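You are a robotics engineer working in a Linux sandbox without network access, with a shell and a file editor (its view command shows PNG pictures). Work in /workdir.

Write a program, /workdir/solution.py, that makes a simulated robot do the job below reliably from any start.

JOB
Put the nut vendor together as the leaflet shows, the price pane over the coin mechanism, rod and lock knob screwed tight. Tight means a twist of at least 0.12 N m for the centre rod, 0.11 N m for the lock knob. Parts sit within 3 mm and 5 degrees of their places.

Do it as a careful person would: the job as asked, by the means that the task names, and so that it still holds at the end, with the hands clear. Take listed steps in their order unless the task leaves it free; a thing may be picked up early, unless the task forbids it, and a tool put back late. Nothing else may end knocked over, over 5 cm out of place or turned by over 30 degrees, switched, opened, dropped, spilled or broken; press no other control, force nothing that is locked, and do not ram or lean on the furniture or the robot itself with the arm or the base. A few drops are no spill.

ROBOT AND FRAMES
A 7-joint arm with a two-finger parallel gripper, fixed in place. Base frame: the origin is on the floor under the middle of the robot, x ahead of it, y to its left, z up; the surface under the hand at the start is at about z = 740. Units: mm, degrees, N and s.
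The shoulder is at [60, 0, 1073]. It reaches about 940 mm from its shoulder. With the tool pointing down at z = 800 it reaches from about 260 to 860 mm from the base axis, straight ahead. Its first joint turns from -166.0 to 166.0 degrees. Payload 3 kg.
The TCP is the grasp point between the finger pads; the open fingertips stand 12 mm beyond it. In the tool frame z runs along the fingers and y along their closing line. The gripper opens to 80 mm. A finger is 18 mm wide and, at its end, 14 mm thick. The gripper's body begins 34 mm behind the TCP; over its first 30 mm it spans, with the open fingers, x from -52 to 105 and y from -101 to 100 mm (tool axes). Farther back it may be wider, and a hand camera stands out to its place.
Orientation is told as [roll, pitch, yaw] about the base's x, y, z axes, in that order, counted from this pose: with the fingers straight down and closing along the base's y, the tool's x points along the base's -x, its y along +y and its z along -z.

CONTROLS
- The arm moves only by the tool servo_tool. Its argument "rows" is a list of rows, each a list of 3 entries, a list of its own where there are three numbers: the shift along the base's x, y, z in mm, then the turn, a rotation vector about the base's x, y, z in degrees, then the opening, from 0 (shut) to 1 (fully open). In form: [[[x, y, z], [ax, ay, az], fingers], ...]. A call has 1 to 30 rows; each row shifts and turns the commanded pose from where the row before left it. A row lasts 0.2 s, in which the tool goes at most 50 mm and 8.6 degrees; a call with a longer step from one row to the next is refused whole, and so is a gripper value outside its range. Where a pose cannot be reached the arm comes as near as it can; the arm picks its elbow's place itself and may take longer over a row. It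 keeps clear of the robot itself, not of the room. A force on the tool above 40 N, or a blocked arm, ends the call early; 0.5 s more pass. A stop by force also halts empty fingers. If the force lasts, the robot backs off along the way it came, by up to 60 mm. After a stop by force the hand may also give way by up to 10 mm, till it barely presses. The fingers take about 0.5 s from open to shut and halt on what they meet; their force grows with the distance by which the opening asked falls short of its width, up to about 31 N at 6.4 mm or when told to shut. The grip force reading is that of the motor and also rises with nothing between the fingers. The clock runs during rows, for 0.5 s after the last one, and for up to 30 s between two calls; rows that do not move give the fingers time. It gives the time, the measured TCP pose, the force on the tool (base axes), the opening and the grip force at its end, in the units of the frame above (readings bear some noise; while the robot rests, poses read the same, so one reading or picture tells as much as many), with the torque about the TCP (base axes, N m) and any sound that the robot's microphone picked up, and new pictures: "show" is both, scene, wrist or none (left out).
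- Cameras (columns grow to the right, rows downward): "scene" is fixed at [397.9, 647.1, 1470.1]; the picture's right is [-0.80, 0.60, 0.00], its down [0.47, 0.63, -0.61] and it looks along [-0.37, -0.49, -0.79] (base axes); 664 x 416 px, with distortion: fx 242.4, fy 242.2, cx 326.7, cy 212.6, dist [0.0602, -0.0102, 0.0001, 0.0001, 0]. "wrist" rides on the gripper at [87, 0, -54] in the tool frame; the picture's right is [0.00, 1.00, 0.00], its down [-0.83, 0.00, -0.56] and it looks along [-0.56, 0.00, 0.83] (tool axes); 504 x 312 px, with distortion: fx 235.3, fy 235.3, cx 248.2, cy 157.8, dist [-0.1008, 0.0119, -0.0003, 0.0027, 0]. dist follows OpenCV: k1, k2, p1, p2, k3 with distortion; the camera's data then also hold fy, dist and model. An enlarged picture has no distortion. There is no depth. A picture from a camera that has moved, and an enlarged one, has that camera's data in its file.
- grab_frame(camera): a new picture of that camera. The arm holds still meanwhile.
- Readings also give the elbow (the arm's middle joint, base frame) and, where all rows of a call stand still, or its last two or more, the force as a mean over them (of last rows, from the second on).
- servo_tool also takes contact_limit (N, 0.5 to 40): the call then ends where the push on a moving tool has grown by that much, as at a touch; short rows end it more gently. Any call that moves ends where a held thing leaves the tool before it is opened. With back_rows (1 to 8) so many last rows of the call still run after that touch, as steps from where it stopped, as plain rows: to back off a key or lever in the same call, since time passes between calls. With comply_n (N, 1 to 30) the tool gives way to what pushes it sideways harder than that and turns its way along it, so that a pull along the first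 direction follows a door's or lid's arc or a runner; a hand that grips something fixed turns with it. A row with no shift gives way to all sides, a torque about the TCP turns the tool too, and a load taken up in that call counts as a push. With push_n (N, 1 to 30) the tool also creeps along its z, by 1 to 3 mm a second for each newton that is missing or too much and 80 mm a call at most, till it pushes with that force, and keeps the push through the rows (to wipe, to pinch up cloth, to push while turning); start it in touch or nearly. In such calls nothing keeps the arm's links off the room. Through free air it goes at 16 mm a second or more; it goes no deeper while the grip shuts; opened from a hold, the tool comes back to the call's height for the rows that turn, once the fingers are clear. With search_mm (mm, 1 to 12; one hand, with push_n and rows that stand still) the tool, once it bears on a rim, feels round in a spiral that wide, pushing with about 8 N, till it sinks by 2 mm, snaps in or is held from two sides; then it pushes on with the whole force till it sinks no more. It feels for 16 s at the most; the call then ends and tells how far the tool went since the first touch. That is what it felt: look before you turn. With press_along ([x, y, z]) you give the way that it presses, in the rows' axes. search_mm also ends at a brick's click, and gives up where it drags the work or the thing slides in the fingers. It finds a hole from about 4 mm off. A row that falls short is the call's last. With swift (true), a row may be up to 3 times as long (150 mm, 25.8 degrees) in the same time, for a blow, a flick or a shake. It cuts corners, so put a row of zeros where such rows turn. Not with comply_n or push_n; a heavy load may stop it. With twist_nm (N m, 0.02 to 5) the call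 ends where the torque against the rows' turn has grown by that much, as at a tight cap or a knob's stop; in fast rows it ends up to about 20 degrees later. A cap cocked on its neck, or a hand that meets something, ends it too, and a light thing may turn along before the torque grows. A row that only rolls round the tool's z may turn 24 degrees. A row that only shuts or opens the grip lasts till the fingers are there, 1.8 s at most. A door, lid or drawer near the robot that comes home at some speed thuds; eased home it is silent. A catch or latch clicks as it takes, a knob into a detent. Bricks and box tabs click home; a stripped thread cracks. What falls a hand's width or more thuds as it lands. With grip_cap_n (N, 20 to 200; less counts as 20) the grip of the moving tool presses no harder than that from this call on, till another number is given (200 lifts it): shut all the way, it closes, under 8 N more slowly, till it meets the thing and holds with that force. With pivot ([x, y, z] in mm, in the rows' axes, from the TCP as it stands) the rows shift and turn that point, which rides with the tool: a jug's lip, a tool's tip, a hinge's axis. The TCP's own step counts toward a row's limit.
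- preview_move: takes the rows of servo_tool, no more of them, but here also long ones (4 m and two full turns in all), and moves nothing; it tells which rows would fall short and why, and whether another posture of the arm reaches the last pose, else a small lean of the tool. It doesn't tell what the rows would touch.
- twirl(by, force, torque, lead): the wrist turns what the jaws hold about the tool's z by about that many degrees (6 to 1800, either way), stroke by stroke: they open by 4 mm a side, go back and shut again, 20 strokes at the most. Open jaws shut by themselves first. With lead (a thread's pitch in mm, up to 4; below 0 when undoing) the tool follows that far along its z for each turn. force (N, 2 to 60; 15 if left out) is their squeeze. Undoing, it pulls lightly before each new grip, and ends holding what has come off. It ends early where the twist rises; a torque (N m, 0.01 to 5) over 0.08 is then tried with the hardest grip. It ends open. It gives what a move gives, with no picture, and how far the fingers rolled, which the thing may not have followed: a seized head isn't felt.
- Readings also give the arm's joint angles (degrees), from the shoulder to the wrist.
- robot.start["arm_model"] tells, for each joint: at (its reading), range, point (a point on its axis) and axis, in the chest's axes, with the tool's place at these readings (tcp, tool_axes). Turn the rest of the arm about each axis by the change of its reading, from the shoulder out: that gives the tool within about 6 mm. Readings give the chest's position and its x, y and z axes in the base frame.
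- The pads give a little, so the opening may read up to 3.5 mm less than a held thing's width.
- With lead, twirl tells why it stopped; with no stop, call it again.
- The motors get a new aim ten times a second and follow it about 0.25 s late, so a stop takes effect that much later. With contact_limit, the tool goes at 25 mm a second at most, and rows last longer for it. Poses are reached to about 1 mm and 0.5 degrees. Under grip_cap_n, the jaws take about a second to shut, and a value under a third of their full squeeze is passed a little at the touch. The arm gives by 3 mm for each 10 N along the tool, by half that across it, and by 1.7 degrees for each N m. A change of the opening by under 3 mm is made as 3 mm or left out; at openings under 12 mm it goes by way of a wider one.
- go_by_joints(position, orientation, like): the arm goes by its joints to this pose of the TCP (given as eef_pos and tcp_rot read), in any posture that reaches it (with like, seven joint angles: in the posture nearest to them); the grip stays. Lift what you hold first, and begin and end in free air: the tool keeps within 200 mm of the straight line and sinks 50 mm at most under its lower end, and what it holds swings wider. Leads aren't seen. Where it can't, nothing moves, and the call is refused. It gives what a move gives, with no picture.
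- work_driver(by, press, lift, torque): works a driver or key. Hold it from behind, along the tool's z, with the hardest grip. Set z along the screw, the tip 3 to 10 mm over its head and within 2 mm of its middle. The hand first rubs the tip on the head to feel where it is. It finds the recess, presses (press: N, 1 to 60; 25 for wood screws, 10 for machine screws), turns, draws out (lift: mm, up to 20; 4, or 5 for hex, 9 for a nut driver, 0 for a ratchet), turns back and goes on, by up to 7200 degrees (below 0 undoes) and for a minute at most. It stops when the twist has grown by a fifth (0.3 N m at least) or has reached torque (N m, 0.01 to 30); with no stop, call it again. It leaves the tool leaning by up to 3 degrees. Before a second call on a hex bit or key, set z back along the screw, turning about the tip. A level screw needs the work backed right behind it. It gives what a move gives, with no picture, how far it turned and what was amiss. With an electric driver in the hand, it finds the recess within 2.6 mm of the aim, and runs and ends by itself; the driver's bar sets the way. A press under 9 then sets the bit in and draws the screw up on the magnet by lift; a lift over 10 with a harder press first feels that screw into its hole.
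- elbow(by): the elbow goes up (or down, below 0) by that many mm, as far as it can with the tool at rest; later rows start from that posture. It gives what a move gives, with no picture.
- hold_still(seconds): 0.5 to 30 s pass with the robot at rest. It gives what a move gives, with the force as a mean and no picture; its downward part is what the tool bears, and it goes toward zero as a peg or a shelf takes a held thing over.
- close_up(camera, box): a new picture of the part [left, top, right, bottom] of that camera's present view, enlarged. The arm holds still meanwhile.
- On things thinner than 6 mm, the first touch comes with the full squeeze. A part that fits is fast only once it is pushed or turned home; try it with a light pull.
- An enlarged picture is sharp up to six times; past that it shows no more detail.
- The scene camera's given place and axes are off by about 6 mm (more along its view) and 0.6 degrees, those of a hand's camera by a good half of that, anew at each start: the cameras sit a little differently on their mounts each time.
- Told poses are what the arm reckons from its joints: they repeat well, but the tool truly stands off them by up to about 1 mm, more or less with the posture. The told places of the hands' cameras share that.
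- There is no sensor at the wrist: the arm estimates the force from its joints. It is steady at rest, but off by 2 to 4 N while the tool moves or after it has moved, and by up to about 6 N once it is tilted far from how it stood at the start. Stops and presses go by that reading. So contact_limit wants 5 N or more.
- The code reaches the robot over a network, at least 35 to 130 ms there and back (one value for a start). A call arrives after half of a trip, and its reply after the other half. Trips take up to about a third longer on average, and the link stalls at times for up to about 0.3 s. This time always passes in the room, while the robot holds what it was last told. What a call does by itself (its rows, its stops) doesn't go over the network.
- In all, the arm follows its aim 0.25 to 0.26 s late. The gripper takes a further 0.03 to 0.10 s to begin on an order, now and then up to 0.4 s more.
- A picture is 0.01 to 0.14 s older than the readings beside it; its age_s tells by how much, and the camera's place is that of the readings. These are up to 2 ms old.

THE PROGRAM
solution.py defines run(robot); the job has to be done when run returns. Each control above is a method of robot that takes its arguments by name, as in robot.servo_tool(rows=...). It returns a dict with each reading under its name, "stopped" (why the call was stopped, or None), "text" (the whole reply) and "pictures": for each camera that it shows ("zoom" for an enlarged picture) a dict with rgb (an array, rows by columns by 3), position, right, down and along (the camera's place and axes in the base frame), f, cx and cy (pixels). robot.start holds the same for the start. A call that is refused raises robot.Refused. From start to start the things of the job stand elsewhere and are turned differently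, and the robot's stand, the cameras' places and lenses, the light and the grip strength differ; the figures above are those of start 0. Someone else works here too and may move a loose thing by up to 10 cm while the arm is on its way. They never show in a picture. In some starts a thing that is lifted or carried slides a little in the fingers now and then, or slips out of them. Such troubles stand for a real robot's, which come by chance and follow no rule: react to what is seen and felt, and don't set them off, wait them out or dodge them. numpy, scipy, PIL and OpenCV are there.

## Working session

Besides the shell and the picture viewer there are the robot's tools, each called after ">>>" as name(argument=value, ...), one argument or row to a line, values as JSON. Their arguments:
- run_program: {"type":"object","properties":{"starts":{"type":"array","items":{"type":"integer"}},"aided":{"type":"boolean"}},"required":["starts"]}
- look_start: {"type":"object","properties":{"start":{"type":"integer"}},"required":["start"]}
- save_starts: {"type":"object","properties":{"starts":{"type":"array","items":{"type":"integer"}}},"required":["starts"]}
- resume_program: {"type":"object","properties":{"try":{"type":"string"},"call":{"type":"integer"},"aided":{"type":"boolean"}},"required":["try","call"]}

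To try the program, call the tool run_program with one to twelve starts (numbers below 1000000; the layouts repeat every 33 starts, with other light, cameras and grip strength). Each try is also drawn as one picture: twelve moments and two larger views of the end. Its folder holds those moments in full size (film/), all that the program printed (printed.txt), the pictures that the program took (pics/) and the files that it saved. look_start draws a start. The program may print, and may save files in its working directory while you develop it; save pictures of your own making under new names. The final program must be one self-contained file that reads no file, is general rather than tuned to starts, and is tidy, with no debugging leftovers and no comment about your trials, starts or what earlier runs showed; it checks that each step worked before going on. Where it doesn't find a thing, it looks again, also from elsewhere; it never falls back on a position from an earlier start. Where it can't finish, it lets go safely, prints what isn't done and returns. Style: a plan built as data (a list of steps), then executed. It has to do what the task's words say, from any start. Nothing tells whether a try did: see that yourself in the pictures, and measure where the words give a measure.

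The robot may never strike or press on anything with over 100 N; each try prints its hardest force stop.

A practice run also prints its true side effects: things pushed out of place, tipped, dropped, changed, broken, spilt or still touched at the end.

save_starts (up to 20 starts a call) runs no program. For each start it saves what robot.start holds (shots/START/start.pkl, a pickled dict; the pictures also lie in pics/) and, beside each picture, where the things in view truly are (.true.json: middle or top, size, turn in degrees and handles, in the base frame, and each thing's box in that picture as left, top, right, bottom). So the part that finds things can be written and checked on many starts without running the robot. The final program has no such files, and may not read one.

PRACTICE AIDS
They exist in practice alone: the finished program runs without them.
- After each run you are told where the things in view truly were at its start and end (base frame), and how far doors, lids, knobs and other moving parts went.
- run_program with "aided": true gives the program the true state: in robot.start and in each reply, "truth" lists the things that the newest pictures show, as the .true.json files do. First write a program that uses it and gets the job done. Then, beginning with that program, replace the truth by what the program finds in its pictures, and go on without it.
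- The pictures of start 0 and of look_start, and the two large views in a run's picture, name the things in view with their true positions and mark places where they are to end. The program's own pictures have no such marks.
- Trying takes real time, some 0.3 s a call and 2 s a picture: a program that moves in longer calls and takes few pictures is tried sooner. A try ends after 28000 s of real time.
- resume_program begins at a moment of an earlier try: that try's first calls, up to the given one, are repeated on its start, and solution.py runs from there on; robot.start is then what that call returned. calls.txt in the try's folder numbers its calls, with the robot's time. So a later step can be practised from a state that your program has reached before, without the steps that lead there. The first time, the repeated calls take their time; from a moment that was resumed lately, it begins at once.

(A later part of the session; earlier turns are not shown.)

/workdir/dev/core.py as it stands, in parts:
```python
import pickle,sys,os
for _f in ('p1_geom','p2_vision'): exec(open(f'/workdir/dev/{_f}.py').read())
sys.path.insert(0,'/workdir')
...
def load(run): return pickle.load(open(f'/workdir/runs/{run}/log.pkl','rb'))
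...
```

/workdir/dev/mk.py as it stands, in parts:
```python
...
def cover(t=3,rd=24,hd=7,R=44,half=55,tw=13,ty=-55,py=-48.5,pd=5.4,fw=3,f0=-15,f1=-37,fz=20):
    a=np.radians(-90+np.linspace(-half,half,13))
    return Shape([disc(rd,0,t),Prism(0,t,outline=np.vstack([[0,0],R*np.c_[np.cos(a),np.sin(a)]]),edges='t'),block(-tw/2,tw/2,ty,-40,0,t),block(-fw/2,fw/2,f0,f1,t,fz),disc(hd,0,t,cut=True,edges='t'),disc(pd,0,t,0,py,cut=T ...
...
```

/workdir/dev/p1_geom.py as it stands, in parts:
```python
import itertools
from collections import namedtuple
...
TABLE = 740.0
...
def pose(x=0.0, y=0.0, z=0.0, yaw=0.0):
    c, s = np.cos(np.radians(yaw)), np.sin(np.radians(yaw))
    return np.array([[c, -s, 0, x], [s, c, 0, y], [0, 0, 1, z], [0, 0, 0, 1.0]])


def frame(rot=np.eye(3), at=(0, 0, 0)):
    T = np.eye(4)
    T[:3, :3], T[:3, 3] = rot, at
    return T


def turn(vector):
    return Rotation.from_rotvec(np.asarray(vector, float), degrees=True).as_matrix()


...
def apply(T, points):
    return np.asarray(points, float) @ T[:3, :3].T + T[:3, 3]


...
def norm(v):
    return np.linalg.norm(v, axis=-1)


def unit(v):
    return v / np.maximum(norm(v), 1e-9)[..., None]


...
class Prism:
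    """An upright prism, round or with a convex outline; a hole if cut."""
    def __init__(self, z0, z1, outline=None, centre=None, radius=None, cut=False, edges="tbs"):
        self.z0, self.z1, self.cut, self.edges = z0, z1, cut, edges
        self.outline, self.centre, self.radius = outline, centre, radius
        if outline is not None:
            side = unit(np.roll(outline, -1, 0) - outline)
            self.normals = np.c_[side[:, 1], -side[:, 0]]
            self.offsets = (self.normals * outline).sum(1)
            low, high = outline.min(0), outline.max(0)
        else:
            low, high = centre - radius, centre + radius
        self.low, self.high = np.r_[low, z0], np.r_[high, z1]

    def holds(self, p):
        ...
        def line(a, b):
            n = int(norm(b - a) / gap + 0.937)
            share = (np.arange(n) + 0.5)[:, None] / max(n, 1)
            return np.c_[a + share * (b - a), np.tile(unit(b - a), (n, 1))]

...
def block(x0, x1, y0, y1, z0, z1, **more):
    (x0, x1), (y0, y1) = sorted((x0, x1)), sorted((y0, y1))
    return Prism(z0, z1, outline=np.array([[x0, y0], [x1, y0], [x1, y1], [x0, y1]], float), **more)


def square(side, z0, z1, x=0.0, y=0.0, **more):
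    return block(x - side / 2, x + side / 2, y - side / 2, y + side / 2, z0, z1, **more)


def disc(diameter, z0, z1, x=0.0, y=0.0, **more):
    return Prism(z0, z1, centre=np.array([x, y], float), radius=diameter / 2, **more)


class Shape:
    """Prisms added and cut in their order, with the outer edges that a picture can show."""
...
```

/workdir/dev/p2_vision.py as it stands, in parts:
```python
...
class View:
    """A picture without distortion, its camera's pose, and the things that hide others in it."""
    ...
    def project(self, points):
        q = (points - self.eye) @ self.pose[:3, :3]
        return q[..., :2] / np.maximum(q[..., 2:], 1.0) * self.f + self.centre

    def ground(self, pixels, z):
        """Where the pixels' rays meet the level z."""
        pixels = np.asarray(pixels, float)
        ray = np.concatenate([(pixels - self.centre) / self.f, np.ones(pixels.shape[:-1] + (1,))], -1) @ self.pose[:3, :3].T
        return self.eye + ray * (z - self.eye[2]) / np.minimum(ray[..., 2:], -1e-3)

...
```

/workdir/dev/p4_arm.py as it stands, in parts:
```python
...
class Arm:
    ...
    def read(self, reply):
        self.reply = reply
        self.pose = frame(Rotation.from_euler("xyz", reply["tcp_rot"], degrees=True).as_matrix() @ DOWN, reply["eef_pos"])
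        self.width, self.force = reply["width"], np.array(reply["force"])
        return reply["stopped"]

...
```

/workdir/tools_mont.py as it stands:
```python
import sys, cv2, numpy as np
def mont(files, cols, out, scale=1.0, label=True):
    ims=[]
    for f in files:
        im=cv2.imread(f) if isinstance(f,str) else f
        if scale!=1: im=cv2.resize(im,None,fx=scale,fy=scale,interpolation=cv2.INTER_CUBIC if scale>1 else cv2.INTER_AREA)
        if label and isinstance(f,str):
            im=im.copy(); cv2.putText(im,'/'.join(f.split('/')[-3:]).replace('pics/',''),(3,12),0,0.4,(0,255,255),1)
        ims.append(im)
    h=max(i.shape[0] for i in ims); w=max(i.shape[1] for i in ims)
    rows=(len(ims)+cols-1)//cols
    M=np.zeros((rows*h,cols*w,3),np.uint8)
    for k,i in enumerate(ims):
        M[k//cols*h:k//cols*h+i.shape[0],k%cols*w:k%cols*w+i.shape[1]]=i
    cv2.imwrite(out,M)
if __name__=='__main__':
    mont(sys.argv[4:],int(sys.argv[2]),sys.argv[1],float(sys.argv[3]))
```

View /workdir/tmp/m.png

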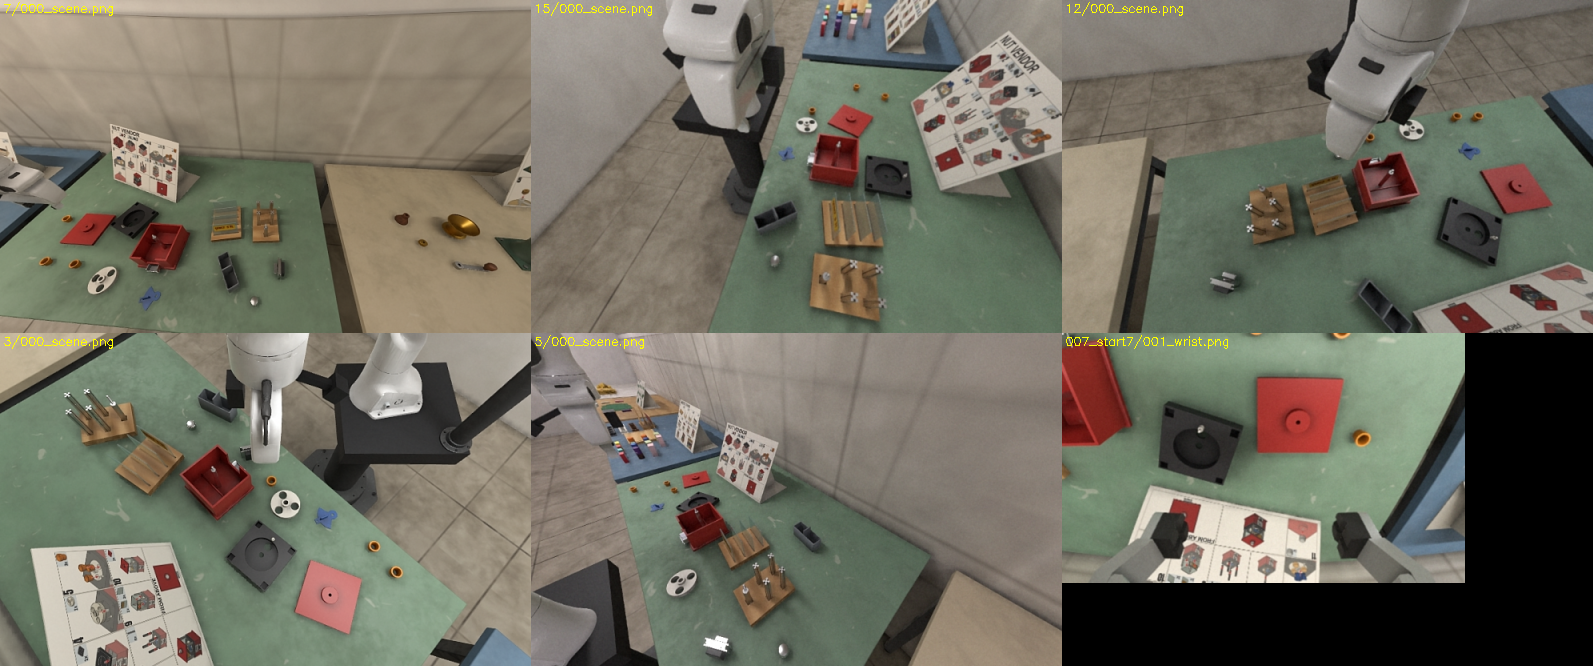

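```bash
cd /workdir; cat > tmp/a.py <<'E'
import sys,json; sys.path.insert(0,'/workdir/dev')
from core import *
from scipy.optimize import least_squares
np.set_printoptions(precision=1,suppress=True,linewidth=200)
for s,px in ((7,[(111,177),(177,201),(181,140),(110,124)]),(5,[(717-531,474-333),(762-531,502-333),(777-531,442-333),(728-531,423-333)])):
    p=pickle.load(open(f'shots/{s}/start.pkl','rb'))['pictures']['scene']; j=json.load(open(f'shots/{s}/pics/000_scene.json'))
    K=np.array([[p['f'],0,p['cx']],[0,j.get('fy',p['f']),p['cy']],[0,0,1]])
    u=cv2.undistortPoints(np.array(px,float)[:,None]/0.8,K,np.array(j['dist']),P=K)[:,0]
    v=View(p); g=v.ground(u[:2],740)
    def pts(x): return apply(pose(x[0],x[1],740,x[2])@frame(turn((-x[3],0,0))),[(-x[4]/2,0,0),(x[4]/2,0,0),(x[4]/2,0,x[5]),(-x[4]/2,0,x[5])])
    d=g[1]-g[0]; r=least_squares(lambda x:(v.project(pts(x))-u).ravel(),[*g.mean(0)[:2],np.degrees(np.arctan2(d[1],d[0])),20,350,300])
    print(r.x,r.fun)
print(list(p.keys()))
E
python3 tmp/a.py
```

```text
[ 728.1    7.4 -104.8   33.3  412.1  290.9] [ 0.2  1.3 -0.5 -1.3  0.5  1.5 -0.2 -1.6]
[703.7 308.4 -82.5  28.1 395.3 297.8] [ 1.1  0.2 -1.1 -0.3  1.1  0.  -1.1  0.1]
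['position', 'right', 'down', 'along', 'f', 'cx', 'cy', 'fy', 'dist', 'model', 'age_s', 'rgb']
```

```bash
cd /workdir; cat > dev/p3_parts.py <<'E'


# ---------------------------------------------------------------- the parts
# Each part's origin is on its underside; its front is its -y.

def body_shape():
    return Shape([square(141, 0, 8, edges=""), square(130, 8, 84, edges="ts"), square(120, 6, 84, cut=True, edges="t"),
                  block(-25, 25, -65, -60, 39, 84, cut=True), block(-24, 24, -85, -65, 8, 34, edges=""),
                  block(-60, 60, 13.4, 17.4, 6, 16, edges="t"), disc(12, 6, 112), disc(6, 112, 128, edges="s")])


def mechanism_shape():
    return Shape([block(-30, 30, -6.2, -3.4, 0, 44, edges="ts"), block(-24.5, 24.5, -3.4, 2.3, 0, 44, edges="t"),
                  block(-29.8, 29.8, 3.4, 5.9, 0, 36, edges="ts"), block(-18.5, 18.5, 5.9, 17.5, 0, 33),
                  block(-15.5, 15.5, -19.5, -7, 17, 23, edges="t")], 1.2)


def drawer_shape():
    return Shape([block(-58, 58, -20.25, 20.25, 0, 49.6, edges="t"),
                  block(-55.7, 55.7, -17.95, 17.95, 2, 49.6, cut=True, edges="t"), block(-2, 2, -17.5, 17.5, 2, 69.6)])


def deck_shape():
    return Shape([square(118, 0, 6.7, edges=""), square(130, 6.7, 26.8), disc(84, 10.9, 26.8, cut=True),
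                  *[square(14.5, 10.9, 26.8, x, y, cut=True, edges="t") for x, y in CORNERS],
                  disc(12.8, 0, 10.9, cut=True, edges="t"), disc(20.6, 0, 10.9, 0, -26.9, cut=True, edges="t"),
                  disc(8, 26.8, 35, 0, -47), disc(4, 35, 42.5, 0, -47)])


def wheel_shape():
    return Shape([disc(82, 0, 13.7), disc(22.2, 13.7, 23.6), disc(13, 0, 23.6, cut=True, edges="t"),
                  *[disc(22.9, 0, 13.7, x, y, cut=True, edges="t") for x, y in POCKETS]], 1.5)


def sleeve_shape():
    return Shape([disc(22, 0, 12), disc(27, 12, 20.3), disc(21, 12, 20.3, cut=True, edges="t")], 1.0)


def cover_shape():
    arc = np.radians(np.linspace(-54.2, 54.2, 13) - 90)
    return Shape([disc(25.8, 0, 2.7), Prism(0, 2.7, np.vstack([[0, 0], 41 * np.c_[np.cos(arc), np.sin(arc)]]), edges="t"),
                  block(-6.9, 6.9, -52, -40, 0, 2.7), block(-1.7, 1.7, -38.7, -17.3, 2.7, 19.8),
                  disc(7.1, 0, 2.7, cut=True, edges="t"), disc(5, 0, 2.7, 0, -47, cut=True, edges="t")], 1.0)


def rod_shape():
    return Shape([disc(16, 0, 80), disc(6, 80, 110, edges="s")], 1.0)


def post_shape():
    return Shape([square(5.8, 0, 110, edges="t"),
                  *[square(4.8, 0, 110, x, y, edges="t") for x in (-4.5, 4.5) for y in (-4.5, 4.5)]], 0.6)


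def pane_shape():
    return Shape([block(-51, 51, -1.5, 1.5, 0, 93)], clear=True)


def lid_shape():
    return Shape([square(133.4, 0, 9.3), disc(39.3, 9.3, 21.3), disc(7.25, 0, 21.3, cut=True, edges="t")])


def knob_shape():
    return Shape([disc(27.5, 0, 17, edges=""), disc(22, 17, 19.5, edges="t")], 0.7)


def post_rack_shape():
    return Shape([block(-55, 55, -75, 75, 0, 19.4), square(18, 5, 19.4, *ROD_HOLE, cut=True, edges="t"),
                  *[square(16.4, 5, 19.4, x, y, cut=True, edges="t") for x, y in POST_HOLES]])


def pane_rack_shape():
    return Shape([block(-62, 62, -75, 75, 0, 19.4),
                  *[block(-53, 53, y - 2.25, y + 2.25, 5, 19.4, cut=True, edges="t") for y in SLOTS]])


def leaflet_shape():
    """The leaning leaflet and its easel, as steps that begin at its lower edge."""
    return Shape([block(-220, 220, 0.5 * z - 10, 190, z, z + 15) for z in range(0, 270, 15)], 8.0)


CORNERS = [(x, y) for x in (-54.6, 54.6) for y in (-54.6, 54.6)]
POCKETS = [(26.4 * np.cos(a), 26.4 * np.sin(a)) for a in np.radians([90, 210, 330])]
POST_HOLES = [(x, y) for x in (-28, 28) for y in (0, 50)]
ROD_HOLE = (0, -50)
SLOTS = (-54, -18, 18, 54)

# period: the turn after which the part looks the same (0 if round)
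# patch: the width, length, middle's y and height of the coloured patch that it shows from above
Kind = namedtuple("Kind", "name shape period colour patch", defaults=(None, None))

BODY = Kind("body", body_shape(), 360, "red", (130, 130, 0, 84))
MECHANISM = Kind("coin mechanism", mechanism_shape(), 360, "grey", (56, 26, 2, 33))
DRAWER = Kind("coin drawer", drawer_shape(), 180, "dark", (116, 40, 0, 50))
DECK = Kind("deck", deck_shape(), 360, "dark", (130, 130, 0, 27))
WHEEL = Kind("wheel", wheel_shape(), 120, "white", (74, 74, 0, 14))
SLEEVE = Kind("sleeve", sleeve_shape(), 0, "orange", (24, 24, 0, 18))
COVER = Kind("chute cover", cover_shape(), 360, "blue", (44, 44, -22, 3))
ROD = Kind("centre rod", rod_shape(), 0)
POST = Kind("post", post_shape(), 90)
PANE = Kind("clear pane", pane_shape(), 180)
PRICE_PANE = PANE._replace(name="price pane")
LID = Kind("lid", lid_shape(), 90, "red", (133, 133, 0, 9))
KNOB = Kind("lock knob", knob_shape(), 0, "grey", (24, 24, 0, 18))
POST_RACK = Kind("post rack", post_rack_shape(), 360, "wood", (110, 150, 0, 19))
PANE_RACK = Kind("pane rack", pane_rack_shape(), 180, "wood", (124, 150, 0, 19))
LEAFLET = Kind("leaflet", leaflet_shape(), 360)


@functools.lru_cache(maxsize=None)
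def finger_shape(opening):
    """Both fingers in the tool's frame."""
    return Shape([block(-half, half, side * opening / 2, side * (opening / 2 + thick), z0, z1)
                  for side in (-1, 1) for half, thick, z0, z1 in ((9, 14.5, -5, 11.5), (11, 27, -34, -5))], 3.0)


PALM = Shape([block(-52, 105, -101, 101, -64, -34), block(-65, 110, -105, 105, -230, -64)], 12.0)
CAMERA = frame(np.array([[0, 1, 0], [-0.8273, 0, -0.5618], [-0.5618, 0, 0.8273]]).T, (87, 0, -54))
E
sed -i 's/^import itertools/import functools\nimport itertools/' dev/p1_geom.py
python3 - <<'E'
import json
j=json.load(open('/workdir/shots/3/pics/000_wrist.json')); print(j)
import pickle
for s in (0,3,7,12):
    st=pickle.load(open(f'/workdir/shots/{s}/start.pkl','rb')); p=st['pictures']['wrist']; print(st['eef_pos'],st['tcp_rot'],{k:v for k,v in p.items() if k!='rgb'})
E
```

```text
{'position': [317.8, 370.2, 1158.3], 'right': [0.0017, 1.0, 0.002], 'down': [0.827, -0.0025, 0.5623], 'along': [0.5623, 0.0006, -0.827], 'f': 235.3, 'cx': 248.2, 'cy': 157.8, 'fy': 235.3, 'dist': [-0.1008, 0.0119, -0.0003, 0.0027, 0], 'model': 'radial', 'age_s': 0.084}
[381.2, 300.5, 1063.4] [0.0, 0.0, 0.0] {'position': array([ 294.5,  300.6, 1117.2]), 'right': array([-7.0e-04,  1.0e+00, -1.4e-03]), 'down': array([0.8272, 0.0014, 0.5618]), 'along': array([ 5.618e-01, -8.000e-04, -8.273e-01]), 'f': 235.3, 'cx': 248.2, 'cy': 157.8, 'fy': 235.3, 'dist': array([-0.1008,  0.0119, -0.0003,  0.0027,  0.    ]), 'model': 'radial', 'age_s': 0.046}
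[403.8, 370.3, 1104.3] [0.1, 0.0, -0.1] {'position': array([ 317.8,  370.2, 1158.3]), 'right': array([0.0017, 1.    , 0.002 ]), 'down': array([ 0.827 , -0.0025,  0.5623]), 'along': array([ 5.623e-01,  6.000e-04, -8.270e-01]), 'f': 235.3, 'cx': 248.2, 'cy': 157.8, 'fy': 235.3, 'dist': array([-0.1008,  0.0119, -0.0003,  0.0027,  0.    ]), 'model': 'radial', 'age_s': 0.084}
[481.1, 62.5, 996.7] [0.0, -0.1, 0.1] {'position': array([ 394.2,   62.7, 1050.6]), 'right': array([-1.7e-03,  1.0e+00, -5.0e-04]), 'down': array([0.8266, 0.0016, 0.5627]), 'along': array([ 5.627e-01,  6.000e-04, -8.266e-01]), 'f': 235.3, 'cx': 248.2, 'cy': 157.8, 'fy': 235.3, 'dist': array([-0.1008,  0.0119, -0.0003,  0.0027,  0.    ]), 'model': 'radial', 'age_s': 0.102}
[172.1, -436.8, 1048.6] [0.0, 0.0, 0.0] {'position': array([  85.4, -436.4, 1102.3]), 'right': array([1.e-04, 1.e+00, 0.e+00]), 'down': array([ 8.269e-01, -1.000e-04,  5.624e-01]), 'along': array([ 0.5624, -0.    , -0.8269]), 'f': 235.3, 'cx': 248.2, 'cy': 157.8, 'fy': 235.3, 'dist': array([-0.1008,  0.0119, -0.0003,  0.0027,  0.    ]), 'model': 'radial', 'age_s': 0.042}
```

```bash
cd /workdir; cat > dev/p5_bench.py <<'E'


# ---------------------------------------------------------------- finding things

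CELL = 4.0


def colour_classes(view):
    """Masks of the picture's colours, judged against the green of the table."""
    log = np.log(np.maximum(view.smooth, 0) + 4)
    green = log[..., 1] - (log[..., 0] + log[..., 2]) / 2
    table = (green > 0.11) & (green < 0.27) & (np.abs(log[..., 0] - log[..., 2]) < 0.28)
    if table.mean() < 0.03:
        return None
    log = log - np.median(log[table], 0)
    a, b, light = log[..., 0] - log[..., 1], log[..., 2] - log[..., 1], log.max(-1)
    plain = (a > 0.075) & (a < 0.33) & (b > 0.02) & (b < 0.35)
    return {"table": (np.abs(a) < 0.08) & (np.abs(b) < 0.08),
            "red": (a > 0.38) & (b > -0.1) & (b < 0.3),
            "orange": (b < -0.42) & (a > 0.3 - 0.2 * b),
            "yellow": (b < -0.65) & (a < 0.28 - 0.2 * b),
            "wood": (a > 0.26) & (a < 0.56) & (b < -0.06) & (b > -0.5),
            "blue": (b > 0.3) & (a < 0.08),
            "white": plain & (light > 0.3),
            "paper": plain & (light > -0.05),
            "dark": plain & (light < -0.08),
            "grey": plain | (light < -0.9)}


def silhouette(view, items):
    """A mask of the pixels that the shapes cover."""
    mask = np.zeros(view.rgb.shape[:2], np.uint8)
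    for shape, T in items:
        for prism in shape.prisms:
            if not prism.cut:
                pixels = np.clip(view.project(apply(T, prism.corners)), -3000, 3000)
                cv2.fillConvexPoly(mask, cv2.convexHull(np.round(pixels).astype(np.int32)), 1)
    return cv2.dilate(mask, np.ones((5, 5), np.uint8)) > 0


def largest_patch(mask, opening):
    """The convex outline (cells) of a mask's largest piece."""
    mask = cv2.morphologyEx(mask.astype(np.uint8), cv2.MORPH_OPEN, np.ones((opening, opening), np.uint8))
    contours = cv2.findContours(mask, cv2.RETR_EXTERNAL, cv2.CHAIN_APPROX_SIMPLE)[0]
    return cv2.convexHull(max(contours, key=cv2.contourArea)) if contours else None


class Chart:
    """What wide views show, laid out on a level grid round the robot."""

    ORIGIN, SIZE = np.array([-500.0, -1100.0]), (420, 550)

    def __init__(self, views, table=None):
        self.views = [(view, classes) for view, classes in zip(views, map(colour_classes, views)) if classes]
        self.xy = self.ORIGIN + CELL * np.stack(np.meshgrid(*map(np.arange, self.SIZE)), -1)
        self.table = table
        if table is None:
            self.table = np.zeros(self.xy.shape[:2], np.uint8)
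            outline = largest_patch(self.layer("table", 0) > 0.4, 7)
            if outline is not None:
                cv2.fillConvexPoly(self.table, outline, 1)

    def layer(self, colour, height, others=()):
        """How surely each cell shows the colour at that height, leaving out what the others hide."""
        points = np.dstack([self.xy, np.full(self.xy.shape[:2], TABLE + height)])
        total, weight = np.zeros((2, *points.shape[:2]))
        for view, classes in self.views:
            free = ~silhouette(view, [*view.screens, *others])
            pair = np.dstack([classes[colour] & free, free]).astype(np.float32)
            got = cv2.remap(pair, view.project(points).astype(np.float32), None, cv2.INTER_LINEAR)
            steep = unit(view.eye - points)[..., 2] ** 4
            total, weight = total + steep * got[..., 0], weight + steep * got[..., 1]
        return (total / (weight + 0.01)).astype(np.float32)

    def on_table(self, point):
        cell = np.round((point[:2] - self.ORIGIN) / CELL).astype(int)
        return (cell >= 0).all() and (cell < self.SIZE).all() and self.table[cell[1], cell[0]] > 0

    def candidates(self, kind, others, count=5):
        """Rough poses at which the colours suggest such a part, the likeliest first."""
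        width, length, middle, height = kind.patch
        layer = self.layer(kind.colour, height, others) * self.table
        half = int(np.hypot(width, length) / 2 / CELL) + 5
        offsets = CELL * np.stack(np.meshgrid(*[np.arange(-half, half + 1)] * 2), -1)
        yaws = np.arange(0, 90 if width == length else 180, 10)
        scores = []
        for yaw in yaws:
            beyond = (np.abs(offsets @ pose(yaw=yaw)[:2, :2]) - (width / 2, length / 2)).max(-1)
            inside, ring = beyond <= 0, (beyond > 2) & (beyond < 16)
            scores.append(cv2.filter2D(layer, -1, inside / inside.sum() - 0.7 * ring / ring.sum()))
        best, yaw = np.max(scores, 0), yaws[np.argmax(scores, 0)]
        for _ in range(count):
            cell = np.unravel_index(best.argmax(), best.shape)
            if best[cell] < 0.08:
                return
            yield pose(*self.xy[cell], TABLE, yaw[cell]) @ pose(0, -middle)
            best[norm(self.xy - self.xy[cell]) < 20 + 0.5 * max(width, length)] = 0

    def leaflet(self):
        """The pose of the leaflet's lower edge: the side of the largest sheet that faces the robot."""
        paper = ((self.layer("paper", 0) > 0.45) & (self.table > 0)).astype(np.uint8)
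        outline = largest_patch(cv2.morphologyEx(paper, cv2.MORPH_CLOSE, np.ones((3, 3), np.uint8)) , 3)
        if outline is None:
            return None
        corners = self.ORIGIN + CELL * cv2.approxPolyDP(outline, 3, True)[:, 0]
        sides = [((a + b) / 2, b - a) for a, b in zip(corners, np.roll(corners, -1, 0))]
        middle, along = max(sides, key=lambda side: np.linalg.det([side[1], unit(side[0] - SHOULDER[:2])]))
        return pose(*middle, TABLE, np.degrees(np.arctan2(along[1], along[0]))) if norm(along) > 200 else None
E
python3 - <<'E'
import re
p='/workdir/dev/p1_geom.py'; s=open(p).read()
s=s.replace("""            low, high = outline.min(0), outline.max(0)
        else:
            low, high = centre - radius, centre + radius
        self.low, self.high = np.r_[low, z0], np.r_[high, z1]
""","""        else:
            angles = np.arange(16) * np.pi / 8
            outline = centre + radius * np.c_[np.cos(angles), np.sin(angles)]
        self.corners = np.array([(x, y, z) for x, y in outline for z in (z0, z1)])
        self.low, self.high = self.corners.min(0), self.corners.max(0)
""")
open(p,'w').write(s)
p='/workdir/dev/core.py'; s=open(p).read()
s=s.replace("('p1_geom','p2_vision')","('p1_geom','p2_vision','p3_parts','p4_arm','p5_bench')")
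open(p,'w').write(s)
E
cat > tmp/a.py <<'E'
import sys,time; sys.path.insert(0,'/workdir/dev')
t=time.time()
from core import *
print(time.time()-t)
ims=[]
for s in (2,3,6,9,10,12,15,17):
    t=time.time()
    L=load(f'010_start{s}'); views=[View(l['pic'],screens=[(finger_shape(80),l['T'])]) for l in L[:5]]
    c=Chart(views); im=np.dstack([c.layer('blue',3)+c.layer('paper',0),c.layer('table',0)*.5+c.layer('paper',0),c.layer('red',9)+c.layer('paper',0)]); im=(np.clip(im,0,1)*200+c.table[...,None]*40).astype(np.uint8)
    px=lambda p:tuple(np.round((p[:2]-c.ORIGIN)/CELL).astype(int).tolist())
    T=c.leaflet(); others=[]
    if T is not None:
        others=[(LEAFLET.shape,T)]; cv2.line(im,px(apply(T,(-210,0,0))),px(apply(T,(210,0,0))),(255,0,255),2); cv2.line(im,px(apply(T,(0,0,0))),px(apply(T,(0,100,0))),(255,0,255),1)
    for k in (BODY,LID,DECK,DRAWER,WHEEL,POST_RACK,PANE_RACK,COVER,SLEEVE,SLEEVE,SLEEVE,MECHANISM,KNOB):
        for T in c.candidates(k,others,1):
            others.append((k.shape,T)); w,l,m,h=k.patch
            if 'rack' in k.name: others.append((Shape([block(-50,50,-60,60,0,110)],50),T))
            cv2.polylines(im,[np.array([px(apply(T,(x*w/2,m+y*l/2,0))) for x,y in((1,1),(1,-1),(-1,-1),(-1,1))])],True,(0,255,255)); cv2.putText(im,k.name.split()[-1][:4] if 'rack' not in k.name else k.name[:4],px(T[:3,3]),0,.35,(255,255,0))
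    ims.append(im); print(s,time.time()-t)
mont(ims,4,'tmp/m.png')
E
python3 tmp/a.py
```

```text
0.9893543720245361
2 4.066871881484985
3 3.7834720611572266
6 4.234456539154053
9 3.6562836170196533
10 3.6628429889678955
12 3.840547800064087
15 4.048990488052368
17 3.5665886402130127
```

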